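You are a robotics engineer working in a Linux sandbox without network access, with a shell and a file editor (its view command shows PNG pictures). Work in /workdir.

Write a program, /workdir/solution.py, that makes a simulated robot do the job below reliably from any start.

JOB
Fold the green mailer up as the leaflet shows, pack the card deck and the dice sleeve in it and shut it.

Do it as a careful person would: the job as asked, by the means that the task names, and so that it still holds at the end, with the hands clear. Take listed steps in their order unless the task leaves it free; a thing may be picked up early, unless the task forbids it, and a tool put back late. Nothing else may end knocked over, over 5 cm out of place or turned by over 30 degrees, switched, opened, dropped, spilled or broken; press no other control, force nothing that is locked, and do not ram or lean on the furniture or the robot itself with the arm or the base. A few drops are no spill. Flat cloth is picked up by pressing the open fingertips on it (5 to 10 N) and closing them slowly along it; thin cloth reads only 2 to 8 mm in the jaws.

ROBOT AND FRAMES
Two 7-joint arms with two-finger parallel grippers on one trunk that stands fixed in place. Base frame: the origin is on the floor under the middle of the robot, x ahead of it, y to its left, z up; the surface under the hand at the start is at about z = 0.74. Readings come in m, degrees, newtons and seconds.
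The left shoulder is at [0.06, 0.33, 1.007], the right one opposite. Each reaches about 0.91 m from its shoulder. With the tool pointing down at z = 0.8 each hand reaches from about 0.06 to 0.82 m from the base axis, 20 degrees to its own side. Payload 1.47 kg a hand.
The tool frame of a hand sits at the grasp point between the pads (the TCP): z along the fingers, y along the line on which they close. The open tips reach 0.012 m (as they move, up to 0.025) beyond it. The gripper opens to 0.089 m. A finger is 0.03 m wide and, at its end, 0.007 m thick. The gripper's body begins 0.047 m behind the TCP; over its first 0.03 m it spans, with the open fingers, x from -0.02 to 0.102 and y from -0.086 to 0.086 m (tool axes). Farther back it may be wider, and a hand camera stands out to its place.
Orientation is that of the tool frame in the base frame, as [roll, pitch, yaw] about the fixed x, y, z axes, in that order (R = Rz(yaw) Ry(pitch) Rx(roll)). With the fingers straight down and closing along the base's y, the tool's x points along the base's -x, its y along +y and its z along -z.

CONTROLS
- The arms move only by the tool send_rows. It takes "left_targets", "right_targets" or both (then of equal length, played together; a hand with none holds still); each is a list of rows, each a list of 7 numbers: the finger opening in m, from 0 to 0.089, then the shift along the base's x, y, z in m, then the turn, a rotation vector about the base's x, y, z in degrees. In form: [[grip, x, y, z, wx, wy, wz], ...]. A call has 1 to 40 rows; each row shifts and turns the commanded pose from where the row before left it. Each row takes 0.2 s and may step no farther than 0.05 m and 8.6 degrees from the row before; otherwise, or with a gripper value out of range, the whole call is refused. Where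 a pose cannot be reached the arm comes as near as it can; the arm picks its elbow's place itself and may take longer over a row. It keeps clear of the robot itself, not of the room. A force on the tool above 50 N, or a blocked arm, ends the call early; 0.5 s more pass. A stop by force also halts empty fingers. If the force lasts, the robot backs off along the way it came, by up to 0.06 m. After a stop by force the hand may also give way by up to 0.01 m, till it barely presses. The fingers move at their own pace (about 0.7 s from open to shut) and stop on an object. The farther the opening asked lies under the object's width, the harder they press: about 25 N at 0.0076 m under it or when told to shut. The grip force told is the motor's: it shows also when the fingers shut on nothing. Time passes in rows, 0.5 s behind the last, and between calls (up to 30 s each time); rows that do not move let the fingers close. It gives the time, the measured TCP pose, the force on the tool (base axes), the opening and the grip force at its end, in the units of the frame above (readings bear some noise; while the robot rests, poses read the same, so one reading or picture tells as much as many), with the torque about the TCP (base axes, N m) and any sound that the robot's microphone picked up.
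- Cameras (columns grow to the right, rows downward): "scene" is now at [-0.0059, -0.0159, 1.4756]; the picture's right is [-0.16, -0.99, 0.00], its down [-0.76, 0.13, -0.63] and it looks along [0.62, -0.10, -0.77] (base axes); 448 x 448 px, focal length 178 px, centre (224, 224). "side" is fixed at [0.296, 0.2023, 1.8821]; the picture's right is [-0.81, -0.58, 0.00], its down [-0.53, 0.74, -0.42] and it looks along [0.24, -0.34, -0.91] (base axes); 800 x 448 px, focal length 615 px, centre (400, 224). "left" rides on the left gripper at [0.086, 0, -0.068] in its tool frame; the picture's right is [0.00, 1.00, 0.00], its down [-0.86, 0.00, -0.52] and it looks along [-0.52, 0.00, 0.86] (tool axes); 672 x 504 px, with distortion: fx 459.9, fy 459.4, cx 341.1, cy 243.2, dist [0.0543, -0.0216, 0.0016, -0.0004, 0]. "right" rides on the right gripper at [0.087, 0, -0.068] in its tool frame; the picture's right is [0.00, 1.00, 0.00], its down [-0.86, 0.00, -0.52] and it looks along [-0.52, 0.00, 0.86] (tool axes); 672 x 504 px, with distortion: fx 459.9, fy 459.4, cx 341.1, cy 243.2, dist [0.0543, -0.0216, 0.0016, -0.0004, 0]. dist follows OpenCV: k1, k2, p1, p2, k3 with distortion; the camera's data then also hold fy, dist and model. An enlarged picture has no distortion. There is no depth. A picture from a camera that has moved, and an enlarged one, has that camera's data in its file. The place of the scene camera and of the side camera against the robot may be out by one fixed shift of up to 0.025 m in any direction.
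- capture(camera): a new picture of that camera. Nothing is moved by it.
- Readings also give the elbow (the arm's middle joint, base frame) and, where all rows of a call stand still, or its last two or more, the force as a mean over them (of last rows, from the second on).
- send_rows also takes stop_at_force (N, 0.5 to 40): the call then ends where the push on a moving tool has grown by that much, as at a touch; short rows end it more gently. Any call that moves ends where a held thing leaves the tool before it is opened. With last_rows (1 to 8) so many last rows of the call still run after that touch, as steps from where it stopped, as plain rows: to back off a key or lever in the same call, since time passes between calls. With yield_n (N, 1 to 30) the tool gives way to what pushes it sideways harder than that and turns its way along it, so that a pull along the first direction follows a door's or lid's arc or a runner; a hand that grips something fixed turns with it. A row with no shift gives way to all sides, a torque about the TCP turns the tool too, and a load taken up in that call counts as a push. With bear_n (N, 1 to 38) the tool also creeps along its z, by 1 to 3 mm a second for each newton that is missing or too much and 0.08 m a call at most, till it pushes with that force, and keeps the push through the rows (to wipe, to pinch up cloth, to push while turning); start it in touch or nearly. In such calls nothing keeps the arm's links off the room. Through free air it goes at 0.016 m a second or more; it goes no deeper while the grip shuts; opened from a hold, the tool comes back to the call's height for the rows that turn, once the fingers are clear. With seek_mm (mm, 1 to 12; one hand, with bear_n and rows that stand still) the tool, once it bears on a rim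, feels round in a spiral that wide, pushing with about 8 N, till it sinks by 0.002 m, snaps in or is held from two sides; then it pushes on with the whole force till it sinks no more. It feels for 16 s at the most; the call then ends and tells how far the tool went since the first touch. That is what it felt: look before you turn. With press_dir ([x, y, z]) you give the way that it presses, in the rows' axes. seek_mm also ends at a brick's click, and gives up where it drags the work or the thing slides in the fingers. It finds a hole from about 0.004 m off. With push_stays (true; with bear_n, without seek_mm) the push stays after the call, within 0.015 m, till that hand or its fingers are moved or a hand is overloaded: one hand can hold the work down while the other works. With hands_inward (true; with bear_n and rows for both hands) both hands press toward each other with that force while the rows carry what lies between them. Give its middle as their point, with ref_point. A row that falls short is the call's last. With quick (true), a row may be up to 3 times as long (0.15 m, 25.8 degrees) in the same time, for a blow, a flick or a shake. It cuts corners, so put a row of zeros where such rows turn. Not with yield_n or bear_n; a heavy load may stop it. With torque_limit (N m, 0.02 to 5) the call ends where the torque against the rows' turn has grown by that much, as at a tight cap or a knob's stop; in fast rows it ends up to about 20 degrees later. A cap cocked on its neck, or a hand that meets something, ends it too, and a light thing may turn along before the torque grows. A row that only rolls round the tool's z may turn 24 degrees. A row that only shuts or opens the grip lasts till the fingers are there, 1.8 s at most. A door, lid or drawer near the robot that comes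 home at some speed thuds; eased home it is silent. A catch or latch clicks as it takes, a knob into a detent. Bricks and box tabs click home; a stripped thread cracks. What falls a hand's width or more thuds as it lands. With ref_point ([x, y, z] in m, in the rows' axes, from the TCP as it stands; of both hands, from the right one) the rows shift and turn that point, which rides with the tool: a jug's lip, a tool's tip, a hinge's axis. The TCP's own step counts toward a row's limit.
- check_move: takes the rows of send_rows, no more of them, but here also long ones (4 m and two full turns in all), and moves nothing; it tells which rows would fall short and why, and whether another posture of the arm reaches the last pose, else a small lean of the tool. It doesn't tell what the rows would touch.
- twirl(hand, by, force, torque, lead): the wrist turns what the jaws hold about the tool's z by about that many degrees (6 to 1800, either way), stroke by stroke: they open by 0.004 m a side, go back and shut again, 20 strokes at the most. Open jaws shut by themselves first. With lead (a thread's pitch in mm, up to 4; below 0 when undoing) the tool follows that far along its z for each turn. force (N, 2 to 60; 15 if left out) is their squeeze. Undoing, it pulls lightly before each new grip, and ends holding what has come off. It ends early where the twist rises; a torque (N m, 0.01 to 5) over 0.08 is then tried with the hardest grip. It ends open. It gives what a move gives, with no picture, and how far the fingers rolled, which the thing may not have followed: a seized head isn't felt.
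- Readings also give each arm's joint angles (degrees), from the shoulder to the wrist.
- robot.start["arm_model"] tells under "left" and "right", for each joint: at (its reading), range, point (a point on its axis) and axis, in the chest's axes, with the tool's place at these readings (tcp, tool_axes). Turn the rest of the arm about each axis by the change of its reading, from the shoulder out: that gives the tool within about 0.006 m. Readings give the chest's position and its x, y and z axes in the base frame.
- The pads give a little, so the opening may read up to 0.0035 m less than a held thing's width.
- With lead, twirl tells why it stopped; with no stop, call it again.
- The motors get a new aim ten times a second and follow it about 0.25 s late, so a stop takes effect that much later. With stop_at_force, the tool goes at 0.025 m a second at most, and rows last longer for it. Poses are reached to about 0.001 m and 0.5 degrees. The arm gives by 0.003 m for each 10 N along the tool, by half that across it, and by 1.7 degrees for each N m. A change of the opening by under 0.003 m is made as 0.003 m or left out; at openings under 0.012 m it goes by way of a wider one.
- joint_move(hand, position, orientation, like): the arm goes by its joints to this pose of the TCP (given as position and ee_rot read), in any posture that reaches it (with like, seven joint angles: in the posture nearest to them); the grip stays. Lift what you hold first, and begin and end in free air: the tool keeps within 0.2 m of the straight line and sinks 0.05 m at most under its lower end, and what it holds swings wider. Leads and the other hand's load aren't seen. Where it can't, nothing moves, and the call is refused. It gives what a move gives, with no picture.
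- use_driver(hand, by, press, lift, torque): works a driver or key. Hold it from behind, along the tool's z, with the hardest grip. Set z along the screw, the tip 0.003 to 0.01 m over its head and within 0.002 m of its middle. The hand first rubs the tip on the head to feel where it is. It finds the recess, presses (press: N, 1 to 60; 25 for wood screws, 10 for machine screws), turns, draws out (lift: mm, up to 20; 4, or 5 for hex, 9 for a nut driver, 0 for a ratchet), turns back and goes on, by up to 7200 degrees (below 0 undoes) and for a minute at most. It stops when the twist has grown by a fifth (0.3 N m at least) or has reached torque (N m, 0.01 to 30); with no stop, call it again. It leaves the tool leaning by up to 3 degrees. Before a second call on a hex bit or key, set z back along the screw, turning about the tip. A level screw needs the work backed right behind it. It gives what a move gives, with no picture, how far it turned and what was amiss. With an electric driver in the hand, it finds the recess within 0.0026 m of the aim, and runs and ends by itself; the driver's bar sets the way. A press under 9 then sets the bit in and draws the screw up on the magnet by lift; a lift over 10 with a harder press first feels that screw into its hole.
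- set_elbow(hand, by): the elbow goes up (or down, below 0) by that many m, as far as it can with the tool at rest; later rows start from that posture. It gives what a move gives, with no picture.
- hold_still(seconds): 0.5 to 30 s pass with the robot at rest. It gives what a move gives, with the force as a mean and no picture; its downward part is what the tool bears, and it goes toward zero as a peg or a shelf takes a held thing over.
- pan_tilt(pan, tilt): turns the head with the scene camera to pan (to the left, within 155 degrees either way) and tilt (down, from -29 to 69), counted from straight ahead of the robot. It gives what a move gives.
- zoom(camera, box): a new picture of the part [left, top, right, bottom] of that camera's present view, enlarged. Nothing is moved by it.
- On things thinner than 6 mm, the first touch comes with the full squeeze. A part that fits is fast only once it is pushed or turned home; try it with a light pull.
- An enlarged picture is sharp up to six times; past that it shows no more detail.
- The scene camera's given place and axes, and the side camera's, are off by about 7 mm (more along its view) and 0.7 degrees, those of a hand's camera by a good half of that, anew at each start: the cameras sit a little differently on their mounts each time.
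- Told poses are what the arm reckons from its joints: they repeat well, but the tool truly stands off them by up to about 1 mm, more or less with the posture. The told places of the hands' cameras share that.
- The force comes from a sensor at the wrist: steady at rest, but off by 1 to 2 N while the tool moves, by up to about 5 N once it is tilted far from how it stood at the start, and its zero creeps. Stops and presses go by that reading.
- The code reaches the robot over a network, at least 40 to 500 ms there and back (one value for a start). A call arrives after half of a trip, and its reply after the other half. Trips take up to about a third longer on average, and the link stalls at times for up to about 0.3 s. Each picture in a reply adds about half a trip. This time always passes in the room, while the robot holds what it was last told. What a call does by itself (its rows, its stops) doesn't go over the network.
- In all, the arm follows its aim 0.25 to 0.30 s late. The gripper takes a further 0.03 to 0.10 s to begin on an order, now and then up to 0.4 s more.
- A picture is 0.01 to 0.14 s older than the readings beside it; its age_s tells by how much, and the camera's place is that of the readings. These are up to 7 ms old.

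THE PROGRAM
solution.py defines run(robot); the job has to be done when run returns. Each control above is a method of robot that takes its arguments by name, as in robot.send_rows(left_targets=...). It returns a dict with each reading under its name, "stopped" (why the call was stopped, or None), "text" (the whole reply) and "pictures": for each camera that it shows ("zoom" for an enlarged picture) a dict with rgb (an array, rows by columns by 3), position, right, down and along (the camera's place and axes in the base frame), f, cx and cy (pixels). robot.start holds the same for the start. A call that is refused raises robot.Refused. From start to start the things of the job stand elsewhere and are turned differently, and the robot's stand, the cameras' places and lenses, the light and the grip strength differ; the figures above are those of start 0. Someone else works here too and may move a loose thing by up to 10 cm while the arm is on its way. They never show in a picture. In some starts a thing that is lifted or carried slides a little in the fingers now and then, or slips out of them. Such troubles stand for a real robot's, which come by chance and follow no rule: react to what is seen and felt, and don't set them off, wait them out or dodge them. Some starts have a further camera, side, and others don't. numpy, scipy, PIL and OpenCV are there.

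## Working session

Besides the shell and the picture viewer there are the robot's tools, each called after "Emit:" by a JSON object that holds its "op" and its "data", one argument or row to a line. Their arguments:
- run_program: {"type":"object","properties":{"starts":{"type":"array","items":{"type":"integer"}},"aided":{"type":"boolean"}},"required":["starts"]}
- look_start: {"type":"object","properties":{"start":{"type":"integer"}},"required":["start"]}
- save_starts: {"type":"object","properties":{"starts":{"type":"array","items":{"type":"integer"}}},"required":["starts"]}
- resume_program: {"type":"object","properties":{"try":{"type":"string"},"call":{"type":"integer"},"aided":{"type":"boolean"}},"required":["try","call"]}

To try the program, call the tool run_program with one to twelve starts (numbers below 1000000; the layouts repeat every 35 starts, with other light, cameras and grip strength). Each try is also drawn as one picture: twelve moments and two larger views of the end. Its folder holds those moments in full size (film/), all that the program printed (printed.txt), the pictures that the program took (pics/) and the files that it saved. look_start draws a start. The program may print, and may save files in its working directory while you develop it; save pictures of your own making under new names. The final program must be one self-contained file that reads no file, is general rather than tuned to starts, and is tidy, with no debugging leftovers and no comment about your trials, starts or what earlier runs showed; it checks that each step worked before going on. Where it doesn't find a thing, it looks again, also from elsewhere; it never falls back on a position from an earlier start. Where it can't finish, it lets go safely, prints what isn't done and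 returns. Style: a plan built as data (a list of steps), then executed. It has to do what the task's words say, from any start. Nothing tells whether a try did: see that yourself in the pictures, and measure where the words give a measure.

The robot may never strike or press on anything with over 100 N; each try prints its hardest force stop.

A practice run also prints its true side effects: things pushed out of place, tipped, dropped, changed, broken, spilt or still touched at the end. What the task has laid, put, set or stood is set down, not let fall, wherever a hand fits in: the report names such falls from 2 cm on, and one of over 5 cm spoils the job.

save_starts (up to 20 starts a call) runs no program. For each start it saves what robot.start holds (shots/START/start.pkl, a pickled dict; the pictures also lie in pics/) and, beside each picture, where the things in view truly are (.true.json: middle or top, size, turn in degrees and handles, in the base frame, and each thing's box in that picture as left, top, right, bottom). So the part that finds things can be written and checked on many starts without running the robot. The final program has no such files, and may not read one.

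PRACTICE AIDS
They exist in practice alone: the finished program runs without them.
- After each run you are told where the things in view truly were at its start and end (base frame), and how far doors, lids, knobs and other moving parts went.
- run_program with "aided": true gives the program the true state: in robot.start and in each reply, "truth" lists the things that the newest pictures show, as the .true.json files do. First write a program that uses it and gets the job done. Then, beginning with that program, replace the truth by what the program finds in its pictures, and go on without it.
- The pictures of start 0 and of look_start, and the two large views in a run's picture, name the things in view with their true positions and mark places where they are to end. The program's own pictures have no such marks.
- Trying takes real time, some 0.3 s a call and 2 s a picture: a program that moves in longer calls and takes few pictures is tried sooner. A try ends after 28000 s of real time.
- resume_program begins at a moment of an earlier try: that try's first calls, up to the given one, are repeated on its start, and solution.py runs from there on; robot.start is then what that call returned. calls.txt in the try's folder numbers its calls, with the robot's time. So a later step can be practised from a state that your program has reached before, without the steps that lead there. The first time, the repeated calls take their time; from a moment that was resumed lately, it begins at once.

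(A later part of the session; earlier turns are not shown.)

```bash
cd /workdir; ls; ls dev; ls -d runs/* tries/* 2>/dev/null | tail -15
```

```text
dev
log.txt
pics
runs
shots
solution.py
src
start0
core.py
dbg.py
dry.py
e1.py
geo.py
grid.py
last.sh
lib0.py
many.sh
mk.sh
opt_ear.py
py
replay.py
res.sh
s17.py
sheet.py
st.py
sub.py
tv.py
vis.py
vw.py
x_again.py
x_dice.py
x_watch.py
runs/053_start18
runs/053_start19
runs/053_start4
runs/054_start16
runs/055_start16
runs/056_start38
runs/056_start40
runs/056_start41
runs/056_start42
runs/056_start43
runs/056_start44
runs/056_start45
runs/056_start70
runs/056_start74
runs/056_start83
```

```bash
cd /workdir; cat dev/last.sh; wc -l src/*.py; cat src/e_steps.py
```

```text
#!/bin/bash
# last.sh [run glob, default last] [keep regex] [tail]: log with call numbers
python3 - "$@" <<'PY'
import sys,glob,re
a=sys.argv[1:]+['','','200'][len(sys.argv)-1:]
for d in (sorted(glob.glob('/workdir/runs/'+a[0]+'*')) if a[0] else sorted(glob.glob('/workdir/runs/*'))[-1:]):
    C=[(int(l.split()[0]),float(l.split()[1])) for l in open(d+'/calls.txt') if l[0].isdigit() and 'capture' not in l and 'zoom' not in l]
    out=[]
    for l in open(d+'/log.txt'):
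        m=re.search(r' t=([\d.]+)',l)
        if m and C: l=l.replace(m[0],' #%d'%min(C,key=lambda c:abs(c[1]-float(m[1])))[0],1)
        if re.search(a[1],l): out.append(re.sub(' +',' ',l).replace('[ ','[').rstrip()[:220])
    print('==',d[14:]); print('\n'.join(out[-int(a[2]):])); p=open(d+'/printed.txt').read()[-300:].strip()
    if p: print(p)
PY
  223 src/a_geo.py
  179 src/b_arms.py
  240 src/c_eyes.py
  150 src/d_job.py
  640 src/e_steps.py
   61 src/f_run.py
 1493 total

# ---------------------------------------------------------------- holds on the mailer

def front_grip(mailer, side, height=34, opening=0, inside=0, camera=OUTWARD):
    """The jaws across the front wall, from over its free edge."""
    return mailer.frame("front") @ tool((48, -53.5 - height, inside), (-0.25, 1, 0), camera, opening, side=side)


def side_grip(pose, side, height):
    """The jaws across a side wall, leaning away from the lid."""
    return pose @ tool((88.3, 2, height), (0, 0.14, -1), (0, -1, 0), side=side)


def hold_front(job, side, height=34, then=()):
    """Pinches the standing front wall and sets it upright; `then` are the states to which it is to go."""
    arms, mailer = job.arms, job.mailer
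    job.look()
    grips = [front_grip(state, side, height) for state in (mailer, *then)]
    arms.swing(side, front_grip(mailer, side, 120), *grips, opening=32)
    job.confirm(-side)
    arms.go(side, grips[0], step=15, hold=1)
    job.pinch(side, "front")
    job.glide({"front": max(88, mailer.angle["front"])})


def hold_side(job, side):
    """Pinches a side wall that is locked, or else both its ears, which then keep the other walls square."""
    arms, mailer, pose = job.arms, job.mailer, job.mailer.pose
    arms.swing(side, side_grip(pose, side, 130), side_grip(pose, side, 12), opening=32)
    job.confirm(-side)
    assisted = not mailer.locked and not mailer.curled(-side)
    if assisted:
        raise_back(job, -side)
    arms.go(side, side_grip(pose, side, 90))
    arms.go(side, side_grip(pose, side, 35 if side in mailer.locked else 22), step=15, hold=1)
    job.pinch(side, "floor", *((4.5, 9.5) if side in mailer.locked else (1, 4)))
    mailer.angle.update({("front ear", side): 90, ("back ear", side): 90})
    if assisted:
        job.let_go(-side)
    if not mailer.locked and min(mailer.angle["front"], mailer.angle["back"]) < 84:
        arms.go(side, side_grip(pose, side, 2), step=2, hold=2)
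        arms.relieve(side, 4)
    mailer.angle["front"] = 90


def raise_back(job, side):
    """Holds the back wall upright by one of its ears."""
    arms, ear = job.arms, ("back ear", side)

    def grip(above):
        return job.mailer.frame(ear) @ tool((117.3, 86.5 + above, 0), (-0.45, -1, 0), (1, 0, 0), side=side)

    arms.swing(side, grip(70), grip(0), opening=24)
    arms.go(side, grip(0), step=15, hold=2)
    job.pinch(side, ear)
    job.glide({"back": 91}, hold=3)


def carry(job, side, goal):
    """Carries the held mailer just clear of the table, sets it down by feel and lets go."""
    arms, lifted = job.arms, shift(0, 0, 6)
    job.glide(pose=lifted @ job.mailer.pose)
    job.glide(pose=lifted @ goal)
    arms.go(side, shift(0, 0, -24) @ arms.aim[side], step=2, touch=4)
    arms.relieve(side)
    job.mailer.pose = goal
    job.let_go()


def put_at(job, goal, side=LEFT):
    """Brings the mailer to a place by its front wall, unless it stands there."""
    for _ in range(4):
        job.look()
        distance, angle = apart(job.mailer.pose, goal)
        if distance < 25 and angle < 8:
            return
        hold_front(job, side, 40, [Mailer(goal, job.mailer.angle)])
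        carry(job, side, goal)
    raise Trouble("the mailer does not stay where it is put")


def bench(job):
    """Where the blank lies clear of the table's edge and of the leaflet."""
    return on_table(np.clip(480, job.edge + 100, job.edge + 160), 0, -90)


# ---------------------------------------------------------------- front wall, back wall and ears

def drag_to_edge(job):
    """Slides the blank with two finger tips until its front wall hangs over the table's edge."""
    arms, mailer = job.arms, job.mailer

    def tips(pose, height):
        return {s: (tool(apply(pose, (s * 120, 10, height)), (0, s * 0.12, -1), facing(s, 35)), 0) for s in SIDES}

    for _ in range(6):
        job.edge = table_edge(job.look()) or job.edge
        start, goal = mailer.pose, on_table(job.edge + 76, 0, -90)
        u, v, _ = apply(np.linalg.inv(goal), start[:3, 3])
        distance, angle = apart(start, goal)
        if abs(u) < 30 and abs(v) < 10 and angle < 4:
            return
        count = int(max(distance / 10, angle / 4)) + 2
        way = [tips(between(start, goal, 1.1 * k / count), -6) for k in range(count + 1)]
        for s in SIDES:
            arms.swing(s, tips(start, 140)[s][0], way[0][s][0], way[-1][s][0])
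        arms.play([tips(start, 10)], hold=2)
        arms.play(way[:1], step=4)
        arms.play(way[1:] + [tips(between(start, goal, 1.1), 30)])
    raise Trouble("the blank does not slide to the table's edge")


def fold_front(job):
    """One hand holds the blank down; the other lifts the overhanging wall, pinches it and creases it."""
    arms, mailer = job.arms, job.mailer

    def bent():
        return [Mailer(mailer.pose, {"front": a}) for a in (90, 120, 146, 120)] + [Mailer(bench(job), {"front": 88})]

    if mailer.angle["front"] > 45:
        hold_front(job, LEFT, then=bent())
    else:
        drag_to_edge(job)
        pose = mailer.pose

        def weight(height):
            return pose @ tool((62, 30, height), (-0.25, 0, -1), (1, 0, 0), 89)

        def lifter(v, height):
            """The pad of the front finger of the open jaws, under the wall."""
            return pose @ tool((50, v, height), (-0.25, 0.28, -1), INWARD, 80, across=-40, back=14, side=LEFT)

        arms.swing(RIGHT, weight(120), weight(0))
        job.confirm(LEFT)
        arms.go(RIGHT, weight(25), opening=89)
        arms.go(RIGHT, weight(-2), step=10)
        arms.swing(LEFT, lifter(-135, 150), lifter(-117, 0),
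                   *(front_grip(state, LEFT, camera=INWARD) for state in [Mailer(pose, {"front": 72}), *bent()]))
        arms.go(LEFT, lifter(-128, 30), lifter(-128, 0), lifter(-117, 0), opening=80)
        arc = zip(np.linspace(58, 61, 12), np.linspace(6.5, 78, 12))
        arms.go(LEFT, *(lifter(-53.5 - radius * cosd(a), radius * sind(a)) for radius, a in arc), step=5)
        mailer.angle["front"] = 72
        arms.go(LEFT, front_grip(mailer, LEFT, 40, 40, 15, INWARD), opening=40)
        arms.go(LEFT, front_grip(mailer, LEFT, camera=INWARD), opening=24, step=6, hold=2)
        job.pinch(LEFT, "front")
        arms.back_off(RIGHT, 60)
        arms.go(RIGHT, pose @ tool((260, 60, 220), (-0.4, 0, -1), (1, 0, 0), 89))
    job.glide({"front": 146})
    arms.wait(CREASING)
    job.glide({"front": 88})
    carry(job, LEFT, bench(job))


def fold_back(job):
    """Tips the blank to get a finger under the right back ear, and creases the back wall by that ear."""
    arms, mailer, ear = job.arms, job.mailer, ("back ear", RIGHT)
    put_at(job, bench(job))
    hold_front(job, LEFT)
    job.look()
    pose = mailer.pose
    tipped = pose @ turn((0, 1, 0), -10, (-136, 0, 0))
    seat = tool((102, 78, 0), (-cosd(25), -sind(25), 0), (0, 1, 0))
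    grip = Mailer(tipped, {ear: 30}).frame(ear) @ seat
    stages = [{"back": 80, ear: 0}, {"back": 110, ear: -15}, {"back": 146, ear: -35}]
    lowest = apply(grip, [(x, y, finger_reach(60)) for x in (-15.5, 15.5) for y in (-36.5, 36.5)])[:, 2].min()

    def scoop(out, height):
        return shift(*pose[:3, 0] * out + (0, 0, TABLE + 2 + height - lowest)) @ grip

    arms.swing(RIGHT, scoop(60, 130), grip, *(Mailer(pose, stage).frame(ear) @ seat for stage in stages))
    job.glide(pose=tipped)
    arms.go(RIGHT, scoop(45, 0), opening=60)
    arms.go(RIGHT, scoop(-12, 0), step=10)
    mailer.angle[ear] = 30
    arms.go(RIGHT, grip, opening=24, step=8, hold=2)
    job.pinch(RIGHT, ear)
    job.glide({"back": 20, ear: 35}, pose=pose)
    job.let_go(LEFT)
    arms.go(LEFT, shift(0, 230, 30) @ arms.aim[LEFT])
    for stage in stages:
        job.glide(stage, hold=10 if stage is stages[-1] else 0)
    job.glide({"back": 79, ear: 0})


def fold_ears(job, side):
    """A finger tip sweeps each ear of a side round until it lies almost flat on its wall."""
    arms, mailer = job.arms, job.mailer
    put_at(job, bench(job))
    hold_front(job, -side)
    pose = mailer.pose
    # Each way is a list of the finger tip's (u, distance from the middle along v, z).
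    for ear, v_sign, along, camera, way in (
        ("back ear", 1, (-0.7, 0.3, -1), (1, -1.2, 0),
         [(175, 70, 90), (160, 88, 26), (126, 84, 22), (128, 53, 21), (117, 31, 21), (101, 20, 22), (82, 18, 22),
          (67, 24, 22), (57, 33, 22), (62, 14, 24), (62, 8, 100)]),
        ("front ear", -1, (-0.3, 0, -1), (1, 0, 0),
         [(126, 90, 110), (126, 85, 24), (125, 73, 24), (128, 53, 24), (122, 34, 24), (104, 20, 25), (85, 16, 25),
          (67, 23, 25), (57, 33, 25), (62, 14, 24), (62, 8, 100)]),
    ):
        poses = [pose @ tool((u, v_sign * v, z), along, camera, side=side) for u, v, z in way]
        if v_sign > 0:
            arms.swing(side, shift(0, 0, 60) @ poses[0], *poses, opening=0)
        arms.go(side, *poses[:3])
        arms.go(side, *poses[3:9], step=8, hold=8)
        arms.go(side, *poses[9:])
        mailer.angle[ear, side] = 87
    mailer.angle["back"] = min(66, mailer.angle["back"])


# ---------------------------------------------------------------- side walls

def wall_mark(pose, side, u, z, lean=0, opening=0, across=0):
    """The hand over a side of the mailer, leaning outward, the tip of its inner finger at (u, z)."""
    along = (-sind(lean), 0.14, -cosd(lean))
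    return pose @ tool((u, 0, z), along, FORWARD, opening, opening / 2 + across, side=side), opening


def curl_flap(job, side, sweep):
    """Tips the mailer to get under a flat side flap, lifts it, and bends it over close to its ridge."""
    pose = job.mailer.pose
    job.glide(pose=pose @ turn((0, 1, 0), -8 * side, (-91 * side, 0, 0)))
    sweep((240, 10, 45), (205, 10, 45), step=15)
    sweep((198, 27, 45), step=8)
    job.glide(pose=pose)
    sweep((180, 50, 45), (155, 66, 42), (125, 74, 38), (100, 73, 36), step=8)
    bends = ((20, 32), (45, 26), (65, 18), (80, 10))
    sweep(*((90.5 - 14 * sind(bend), 62.5 + 14 * cosd(bend), lean, 0, 7) for bend, lean in bends), step=3)
    sweep((78, 64, 10, 0, -7), (77, 56, 10, 0, -7), step=3, hold=2)
    sweep((73, 66, 8, 0, -7), (62, 72), step=4)
    sweep(*((62, 72, 0, opening) for opening in range(13, 64, 5)), hold=2)
    sweep((60, 65, 10, 62), (55, 62, 8, 52), step=5, hold=2)


def gather_flap(job, side, sweep):
    """Gets the jaws round a side flap, whether flat or sprung back, and closes them in on its two walls."""
    if job.mailer.curled(side):
        height = np.clip(62 * sind(job.mailer.angle["outer", side]) + 14, 42, 68)
        sweep((190, 110, 45, 44), (160, height, 45, 44), step=15)
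        sweep((104, height, 45, 44), (94, 67, 45, 44), (82, 68, 36, 44), (71, 66, 26, 44), (60, 63, 15, 44), step=5)
    else:
        curl_flap(job, side, sweep)
    for point in ((51, 60, 6, 44), (50, 55, 5, 44), (52, 42, 3, 40.5), (61, 31, 1, 31), (70, 25, 0, 22)):
        sweep(point, step=5, hold=2)
        require(job.arms.push(side) < 13, "the side flap is in the fingers' way")


def seat_tabs(job, side, sweep):
    """Squeezes a side's two walls together and pushes them down until both tabs have clicked."""
    arms, pose = job.arms, job.mailer.pose
    sweep((75, 26, 0, 17), (79, 31, 0, 13), (82, 35, 0, 8), step=2, hold=2)
    sweep((88, 37), hold=3)
    job.pinch(side, "floor", 4.5, 12)
    for height in (22, 17, 13, 9, 5):
        if arms.clicks < 2 and arms.push(side) < 36:
            sweep((88, height), step=2, hold=1)
    arms.relieve(side)
    arms.jaws(side, 20)
    del job.holds[side]
    sweep((78, 90, 0, 20))
    for v in (0, 20, -20):
        for height in (90, 68, 62, 59, 56, 53, 50, 68):
            if arms.clicks < 2:
                mark = wall_mark(pose @ shift(0, v, 0), side, 88, height)
                arms.trace(side, mark, step=15 if height > 65 else 3, hold=1)
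    sweep((88, 110, 0, arms.grip[side]))
    arms.go(side, shift(0, -side * 90, 60) @ arms.aim[side])


def roll_side(job, side):
    """Rolls a side flap up and over its ears and locks it in the floor, while the other hand holds the far side."""
    arms, mailer = job.arms, job.mailer
    if side in mailer.locked:
        return
    put_at(job, on_table(510, -70 * side, -90 + 22 * side), side)
    hold_side(job, -side)
    job.look()
    require(mailer.angle["back"] > 83, "the back wall has fallen back")
    pose, standing = mailer.pose, mailer.angle["outer", side] > 82

    def sweep(*way, **how):
        arms.trace(side, *(wall_mark(pose, side, *point) for point in way), **how)

    way = ((245, 130, 45), (240, 8, 45), (100, 73, 36), (50, 60), (88, 18))
    arms.swing(side, *(wall_mark(pose, side, *point)[0] for point in way), opening=0)
    if standing:
        sweep((72, 110, 0, 32), (72, 35, 0, 32), step=15)
    else:
        arms.clicks = 0
        gather_flap(job, side, sweep)
    seat_tabs(job, side, sweep)
    require(arms.clicks or standing, "the tabs did not click into their slots")
    mailer.locked.add(side)
    mailer.angle.update({(panel, side): 90 for panel in ("outer", "ridge", "inner", "front ear", "back ear")})


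# ---------------------------------------------------------------- deck and dice

def hover(job, item):
    """Brings a hand over an item until its camera sees it there; gives the hand, its azimuth and its grip."""
    arms = job.arms
    side = LEFT if item.pose[1, 3] > 0 else RIGHT
    job.stand_by(-side)
    x, y, _ = item.pose[:3, 3] - arms.kinematics[side].points[0]
    azimuth, item.seen = max(math.degrees(math.atan2(-side * y, x)), 10) - 60, False
    for attempt in range(5):
        azimuth = wrap(-side * yaw_of(item.pose), 180, azimuth - 90)
        grip = reachable_grip(job, side, item, azimuth)
        above = shift(0, 0, 110) @ grip
        distance, angle = apart(arms.aim[side], above)
        if attempt and distance < 8 and angle < 6:
            return side, azimuth, grip
        if attempt == 0 or angle > 30:
            arms.swing(side, above, grip)
        arms.go(side, above, opening=min(89, item.width + 40), hold=2)
        item.seen = locate_item(item, [job.eyes.view(NAME[side])], around(item.pose, 120, 5))
        if not item.seen:
            break
    return None


def find(job, item):
    """Looks for an item where it was last, then all over the table, and ends with a hand over it."""
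    approach = item.seen and hover(job, item)
    for views, area in () if approach else job.vantages():
        if locate_item(item, views, area, close=False):
            beside_tray = not job.mailer.locked or apart(item.pose, job.mailer.pose)[0] > 100
            approach = beside_tray and hover(job, item)
        if approach:
            break
    require(approach, f"the {item.name} is not to be found")
    return approach


def take(job, side, item, grip, lift=40):
    """Takes an item across its width and lifts it; gives the hand's pose on the item."""
    arms = job.arms
    arms.go(side, shift(0, 0, 110) @ grip, shift(0, 0, 30) @ grip)
    arms.go(side, grip, step=5, hold=1, touch=10)
    require(apart(arms.pose(side), grip)[0] < 6, f"the fingers came down on the {item.name}")
    arms.go(side, grip)
    job.pinch(side, item, item.width - 7, item.width + 5, item.width - 10)
    item.way_back = [shift(0, 0, lift) @ grip]
    arms.go(side, *item.way_back, step=15)
    require(arms.opening(side) > item.width - 8, f"the {item.name} slipped out")
    return np.linalg.inv(item.pose) @ grip


def reachable_grip(job, side, item, azimuth):
    """The most upright grip on an item that the arm reaches."""
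    ahead = facing(side, azimuth)
    across = np.cross(DOWN, ahead)
    place = item.pose[:3, 3] + ahead * (12 if item is job.deck else 0)
    out = unit((place - job.arms.kinematics[side].points[0]) * (1, 1, 0))
    for pitch, roll in ((0, 0), (10, 0), (15, 5), (25, 10), (35, 13)):
        along = DOWN + ahead * np.sign(ahead @ out) * sind(pitch) + across * np.sign(across @ out) * sind(roll)
        height = max(6, 2 + 15 * sind(pitch) + (item.width / 2 + 14) * sind(roll))
        grip = tool(place + (0, 0, height), along, ahead, item.width)
        if job.arms.kinematics[side].posture([shift(0, 0, 110) @ grip, grip])[1] > 10:
            return grip
    raise Trouble(f"the {item.name} is out of reach")


def swivel(side, start, azimuth, goal, goal_azimuth):
    """Poses from start to goal that turn the wrist the way that keeps it within its range."""
    twist = -side * (goal_azimuth - azimuth)
    count = 1 + int(abs(twist) / 45)
    untwisted = pose_of(turn((0, 0, 1), -twist)[:3, :3] @ goal[:3, :3], goal[:3, 3])
    poses = [between(start, untwisted, k / count) for k in range(1, count + 1)]
    return [turn((0, 0, 1), twist * k / count, pose[:3, 3]) @ pose for k, pose in enumerate(poses, 1)]


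def bring(job, side, item, *way):
    """Carries the held item along a way, by which it can also be brought back."""
    item.way_back = [*way[::-1], *item.way_back]
    job.arms.go(side, *way, hold=1)
    require(job.arms.opening(side) > item.width - 8, f"the {item.name} slipped out")


def set_down(job, side, item, goal):
    """Lowers the held item until it rests, and lets go."""
    arms = job.arms
    arms.go(side, shift(0, 0, -2) @ goal, step=5, hold=1, touch=7)
    require(arms.pose(side)[2, 3] < goal[2, 3] + 18, f"something is in the way of the {item.name}")
    arms.jaws(side, item.width + 8)
    del job.holds[side]
    arms.go(side, shift(0, 0, 70) @ arms.aim[side], step=15)


def clear_away(job, item):
    """Puts an item aside where the blank will not sweep it along."""
    side, _, grip = find(job, item)
    if abs(item.pose[1, 3]) > 390:
        return
    hold = take(job, side, item, grip)
    place = on_table(max(470, job.edge + 110), -410 * side, yaw_of(item.pose), 0)
    bring(job, side, item, shift(0, 0, 40) @ place @ hold)
    set_down(job, side, item, place @ hold)
    item.pose = place


def in_tray(job, item):
    """Whether an item is seen to lie in the tray."""
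    views, tray, before = job.look(), job.mailer.pose, item.pose
    item.pose = berth(job, item)[0]
    if not locate_item(item, views, around(tray, 70, 4)):
        item.pose = before
        return False
    return all(abs(apply(np.linalg.inv(tray), item.pose[:3, 3])[:2]) < (80, 50))


def berth(job, item, side=RIGHT):
    """Where an item is to lie, the deck on the tray's floor and the dice across it, and the hand's pose on it."""
    pose = job.mailer.pose
    if item is job.deck:
        return pose @ shift(0, 3, 0.75) @ turn((0, 0, 1), 90), pose @ tool((0, -9, 6.75), DOWN, FORWARD, item.width)
    return pose @ shift(0, -14, 20.5), pose @ tool((0, -14, 26.5), (0, 0.11, -1), INWARD, item.width, side=side)


def fetch(job, item):
    """Takes an item from the table and brings it into the tray from the side, in front of the open lid."""
    pose = job.mailer.pose
    side, azimuth, grip = find(job, item)
    hold = take(job, side, item, grip)
    goal = shift(0, 0, hold[2, 3] + finger_reach(item.width) * hold[2, 2] - 6) @ berth(job, item, side)[1]
    lift, goal_azimuth = (shift(0, 0, 75), -150) if item is job.deck else (shift(0, 0, 55), -60)
    forward = shift(*-20 * pose[:3, 1])
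    beside = shift(*side * 270 * pose[:3, 0]) @ forward @ lift @ turn((0, 0, 1), -side * 30, goal[:3, 3]) @ goal
    raised = shift(0, 0, 75) @ grip
    bring(job, side, item, raised, *swivel(side, raised, azimuth, beside, goal_azimuth - side * (yaw_of(pose) + 90)))
    job.confirm(-side)
    bring(job, side, item, forward @ lift @ goal, lift @ goal)
    set_down(job, side, item, goal)
    job.arms.go(side, shift(0, 0, 40) @ forward @ forward @ job.arms.aim[side])


def regrip(job, item):
    """Lifts an item that lies askew in the open tray just a little and sets it down in its berth."""
    place, goal = berth(job, item)
    twist = turn((0, 0, 1), wrap(yaw_of(item.pose) - yaw_of(place), 180), place[:3, 3])
    grip = shift(*difference(place, item.pose)[0]) @ twist @ goal
    job.arms.swing(LEFT, shift(0, 0, 110) @ grip, grip, goal, opening=item.width + 14)
    take(job, LEFT, item, grip, lift=14)
    bring(job, LEFT, item, shift(0, 0, 14) @ goal)
    set_down(job, LEFT, item, goal)


def reach_under_tuck(job, item):
    """Leans in between the front wall and the folded tuck, and brings the top item back to the middle."""
    arms, tray = job.arms, job.mailer.pose

    def way_to(spot):
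        return [tray @ spot @ tool((0, -ahead, height), (0, sind(lean), -cosd(lean)), (1, 0, 0), 35)
                for ahead, height, lean in ((50, 76, 24), (0, 76, 24), (0, 52, 21), (0, 32, 15))]

    place = np.linalg.inv(tray) @ item.pose
    (u, v), skew = place[:2, 3], wrap(yaw_of(place), 180)
    way_in = way_to(shift(u / 2, v - u / 2 * sind(skew) + 1, 0) @ turn((0, 0, 1), skew))
    way_out = way_to(shift(-u / 2, -12, 0))[::-1]
    arms.swing(LEFT, *way_in, *way_out, opening=35)
    arms.go(LEFT, *way_in[1:], step=5, hold=1, touch=10)
    arms.jaws(LEFT, item.width - 6)
    arms.go(LEFT, way_in[-1] @ shift(0, 0, -14), way_out[0] @ shift(0, 0, -14), step=5)
    arms.go(LEFT, way_out[0], step=5, hold=1, touch=7)
    arms.jaws(LEFT, 35)
    arms.go(LEFT, *way_out[1:], step=8)


def settle(job, item, move):
    """Sees that an item lies in the tray, and moves it until it leaves room for the wings and the tuck."""
    for _ in range(4):
        require(in_tray(job, item), f"the {item.name} does not lie in the tray")
        u, v, _ = apply(np.linalg.inv(job.mailer.pose) @ item.pose, item.faces["top"]).T
        if abs(u).max() < 68 and -48 < v.min() and v.max() < 57:
            return
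        job.stand_by(RIGHT)
        move(job, item)
    raise Trouble(f"the {item.name} does not stay in its place")


def pack(job, item):
    """Lays an item in its berth in the tray."""
    put_at(job, HOME)
    if not in_tray(job, item):
        fetch(job, item)
    settle(job, item, regrip)


# ---------------------------------------------------------------- the lid

# The angles at which the lid's flaps pass into the tray.
FLAPS = {"tuck": (55, 110), ("wing", LEFT): (86, 125), ("wing", RIGHT): (86, 125)}


def wing_mark(pose, side, u, v, opening=0, z=98):
    """The hand from the side, the upper corner of its front finger's tip at (u, v, z)."""
    camera = unit((1, 0, -1))
    return pose @ tool((u, v, z) + 15.5 * camera, (-1, 0, -1), camera, opening, opening / 2, side=side), opening


def squeeze_wing(job, side):
    """Sweeps a wing forward and squeezes it flat on the lid, so that it springs back to a right angle."""
    arms, pose = job.arms, job.mailer.pose

    def sweep(*way, **how):
        arms.trace(side, *(wing_mark(pose, side, *point) for point in way), **how)

    way = ((170, 85, 0, 150), (115, 72), (55, 53))
    arms.swing(side, *(wing_mark(pose, side, *point)[0] for point in way), opening=0)
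    sweep((150, 80), (115, 76), hold=1)
    sweep((115, 62), (111, 46), (100, 33), (90, 27), step=5)
    sweep((90, 27, 34), hold=3)
    sweep((78, 24, 34), (66, 27, 31), step=5, hold=1)
    sweep((56, 36, 22), (53, 44, 13), (53, 52.5), step=4, hold=10)
    job.pinch(side, "lid", 3.5, 10)
    job.mailer.angle["wing", side] = 172


def release_wing(job, side):
    """Lets a squeezed wing rise and draws the hand out sideways."""
    pose = job.mailer.pose
    job.arms.trace(side, wing_mark(pose, side, 55, 27, 32), step=8)
    job.arms.trace(side, wing_mark(pose, side, 125, 27, 32, 115), step=15)
    del job.holds[side]
    job.mailer.angle["wing", side] = 97


def fold_tuck(job):
    """The left hand sweeps the tuck forward and down while the right one holds the lid."""
    arms, pose = job.arms, job.mailer.pose

    def mark(ahead, above, opening=0):
        """The tip of the front finger, counted from the tuck's crease."""
        return pose @ tool((-15, 53.5 - ahead, 166 + above), (0.1, 0, -1), (-1, 0, 0), opening, -opening / 2), opening

    def sweep(*way, **how):
        arms.trace(LEFT, *(mark(*point) for point in way), **how)

    arms.swing(LEFT, mark(-30, 80)[0], mark(30, -30, 34)[0], opening=0)
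    sweep((-24, 35), hold=1)
    sweep((-8, 35), (10, 31), (24, 19), (30, 8), step=5)
    sweep((30, 8, 37), hold=3)
    sweep((33, -5, 37), (29, -18, 33), step=5, hold=1)
    sweep((24, -23, 28), step=4, hold=4)
    sweep((30, -20, 34), (30, 45, 34), step=10)
    job.mailer.angle["tuck"] = 70


def fold_flaps(job):
    """Folds the right wing and holds the lid by it; then the tuck, and last the left wing, which would block it."""
    mailer = job.mailer

    def unfolded(flap):
        return mailer.angle[flap] < FLAPS[flap][0]

    if not any(map(unfolded, FLAPS)):
        return
    put_at(job, HOME)
    hold_front(job, LEFT, 46)
    squeeze_wing(job, RIGHT)
    job.let_go(LEFT)
    job.arms.go(LEFT, shift(-40, 80, 40) @ job.arms.aim[LEFT])
    job.look()
    for _ in range(3):
        if unfolded("tuck"):
            fold_tuck(job)
            job.look("tuck")
    if unfolded(("wing", LEFT)):
        squeeze_wing(job, LEFT)
    for side in sorted(job.holds):
        release_wing(job, side)


def shut_lid(job):
    """The right hand steadies the tray; the left one, astride the lid's edge, steers the tuck in."""
    arms, mailer = job.arms, job.mailer
    if mailer.angle["lid"] > 66:
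        return
    job.look()
    pose = mailer.pose

    def lid(angle):
        return pose @ turn((1, 0, 0), angle, (0, 53.5, 62))

    def weight(height):
        """Both finger tips on the right wall's ridge."""
        camera = np.array([cosd(18), 0, -sind(18)])
        return pose @ tool((87.5, -10, height) + 15.5 * camera, (-sind(18), 0, -cosd(18)), camera, 50)

    def astride(angle, corner=66):
        """One finger behind the lid and one on the tuck, which they keep bent in to `corner` degrees."""
        lean = lerp(8, 56, angle / 70)
        depth = 28 * cosd(corner - lean)
        opening = 28 * sind(corner - lean) + depth * sind(lean) / cosd(lean) + 2
        at = (-10, 54.5, 166 - depth / cosd(lean))
        return lid(angle) @ tool(at, (0, -sind(lean), -cosd(lean)), (-1, 0, 0), opening, opening / 2), opening

    def presser(angle):
        """The rear finger on the middle of the lid, the front one clear of the tuck."""
        at = apply(np.linalg.inv(pose) @ lid(angle), (-10, 54.5, 117))
        return pose @ tool(at, DOWN, (-1, 0, 0), 72, 36)

    arms.swing(RIGHT, weight(120), weight(58), opening=50)
    job.confirm(LEFT)
    arms.go(RIGHT, weight(70), step=15)
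    arms.go(RIGHT, weight(58), step=3, hold=1)
    angles = np.linspace(max(mailer.angle["lid"], 0), 70, 21)
    first, opening = astride(angles[0])
    arms.swing(LEFT, first @ shift(0, 0, -50), first, astride(70)[0], presser(90), opening=opening + 16)
    arms.go(LEFT, first @ shift(0, 0, -25))
    arms.go(LEFT, first, step=5)
    arms.jaws(LEFT, opening)
    arms.trace(LEFT, *(astride(a) for a in angles[1:]), hold=2)
    arms.trace(LEFT, (between(arms.aim[LEFT], presser(70), 0.5), 59), (presser(70), 72), hold=1)
    arms.go(LEFT, *(presser(a) for a in (78, 85, 90, 95)), step=3, hold=50)
    mailer.angle.update({"lid": 90, "tuck": 90})
    arms.go(RIGHT, weight(66), step=2)
    arms.back_off(RIGHT, 80)
    arms.go(LEFT, shift(0, 0, 10) @ arms.aim[LEFT], step=2)
    arms.back_off(LEFT, 50)


def press_lid(job):
    """Presses the lid's front edge home if it has sprung back."""
    arms = job.arms

    def tip(height):
        return job.mailer.pose @ tool((0, -38, height), DOWN, (-1, 0, 0))

    for _ in range(3):
        if job.mailer.angle["lid"] >= 90:
            return
        job.stand_by(RIGHT)
        arms.swing(LEFT, tip(120), tip(55), opening=0)
        arms.go(LEFT, tip(100))
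        arms.go(LEFT, tip(52), step=3, hold=1, touch=32)
        arms.wait(15)
        arms.go(LEFT, shift(0, 0, 16) @ arms.aim[LEFT], step=2)
        arms.go(LEFT, tip(120))
        job.mailer.angle.update({"lid": 90, "tuck": 90})
        job.look("lid")
```

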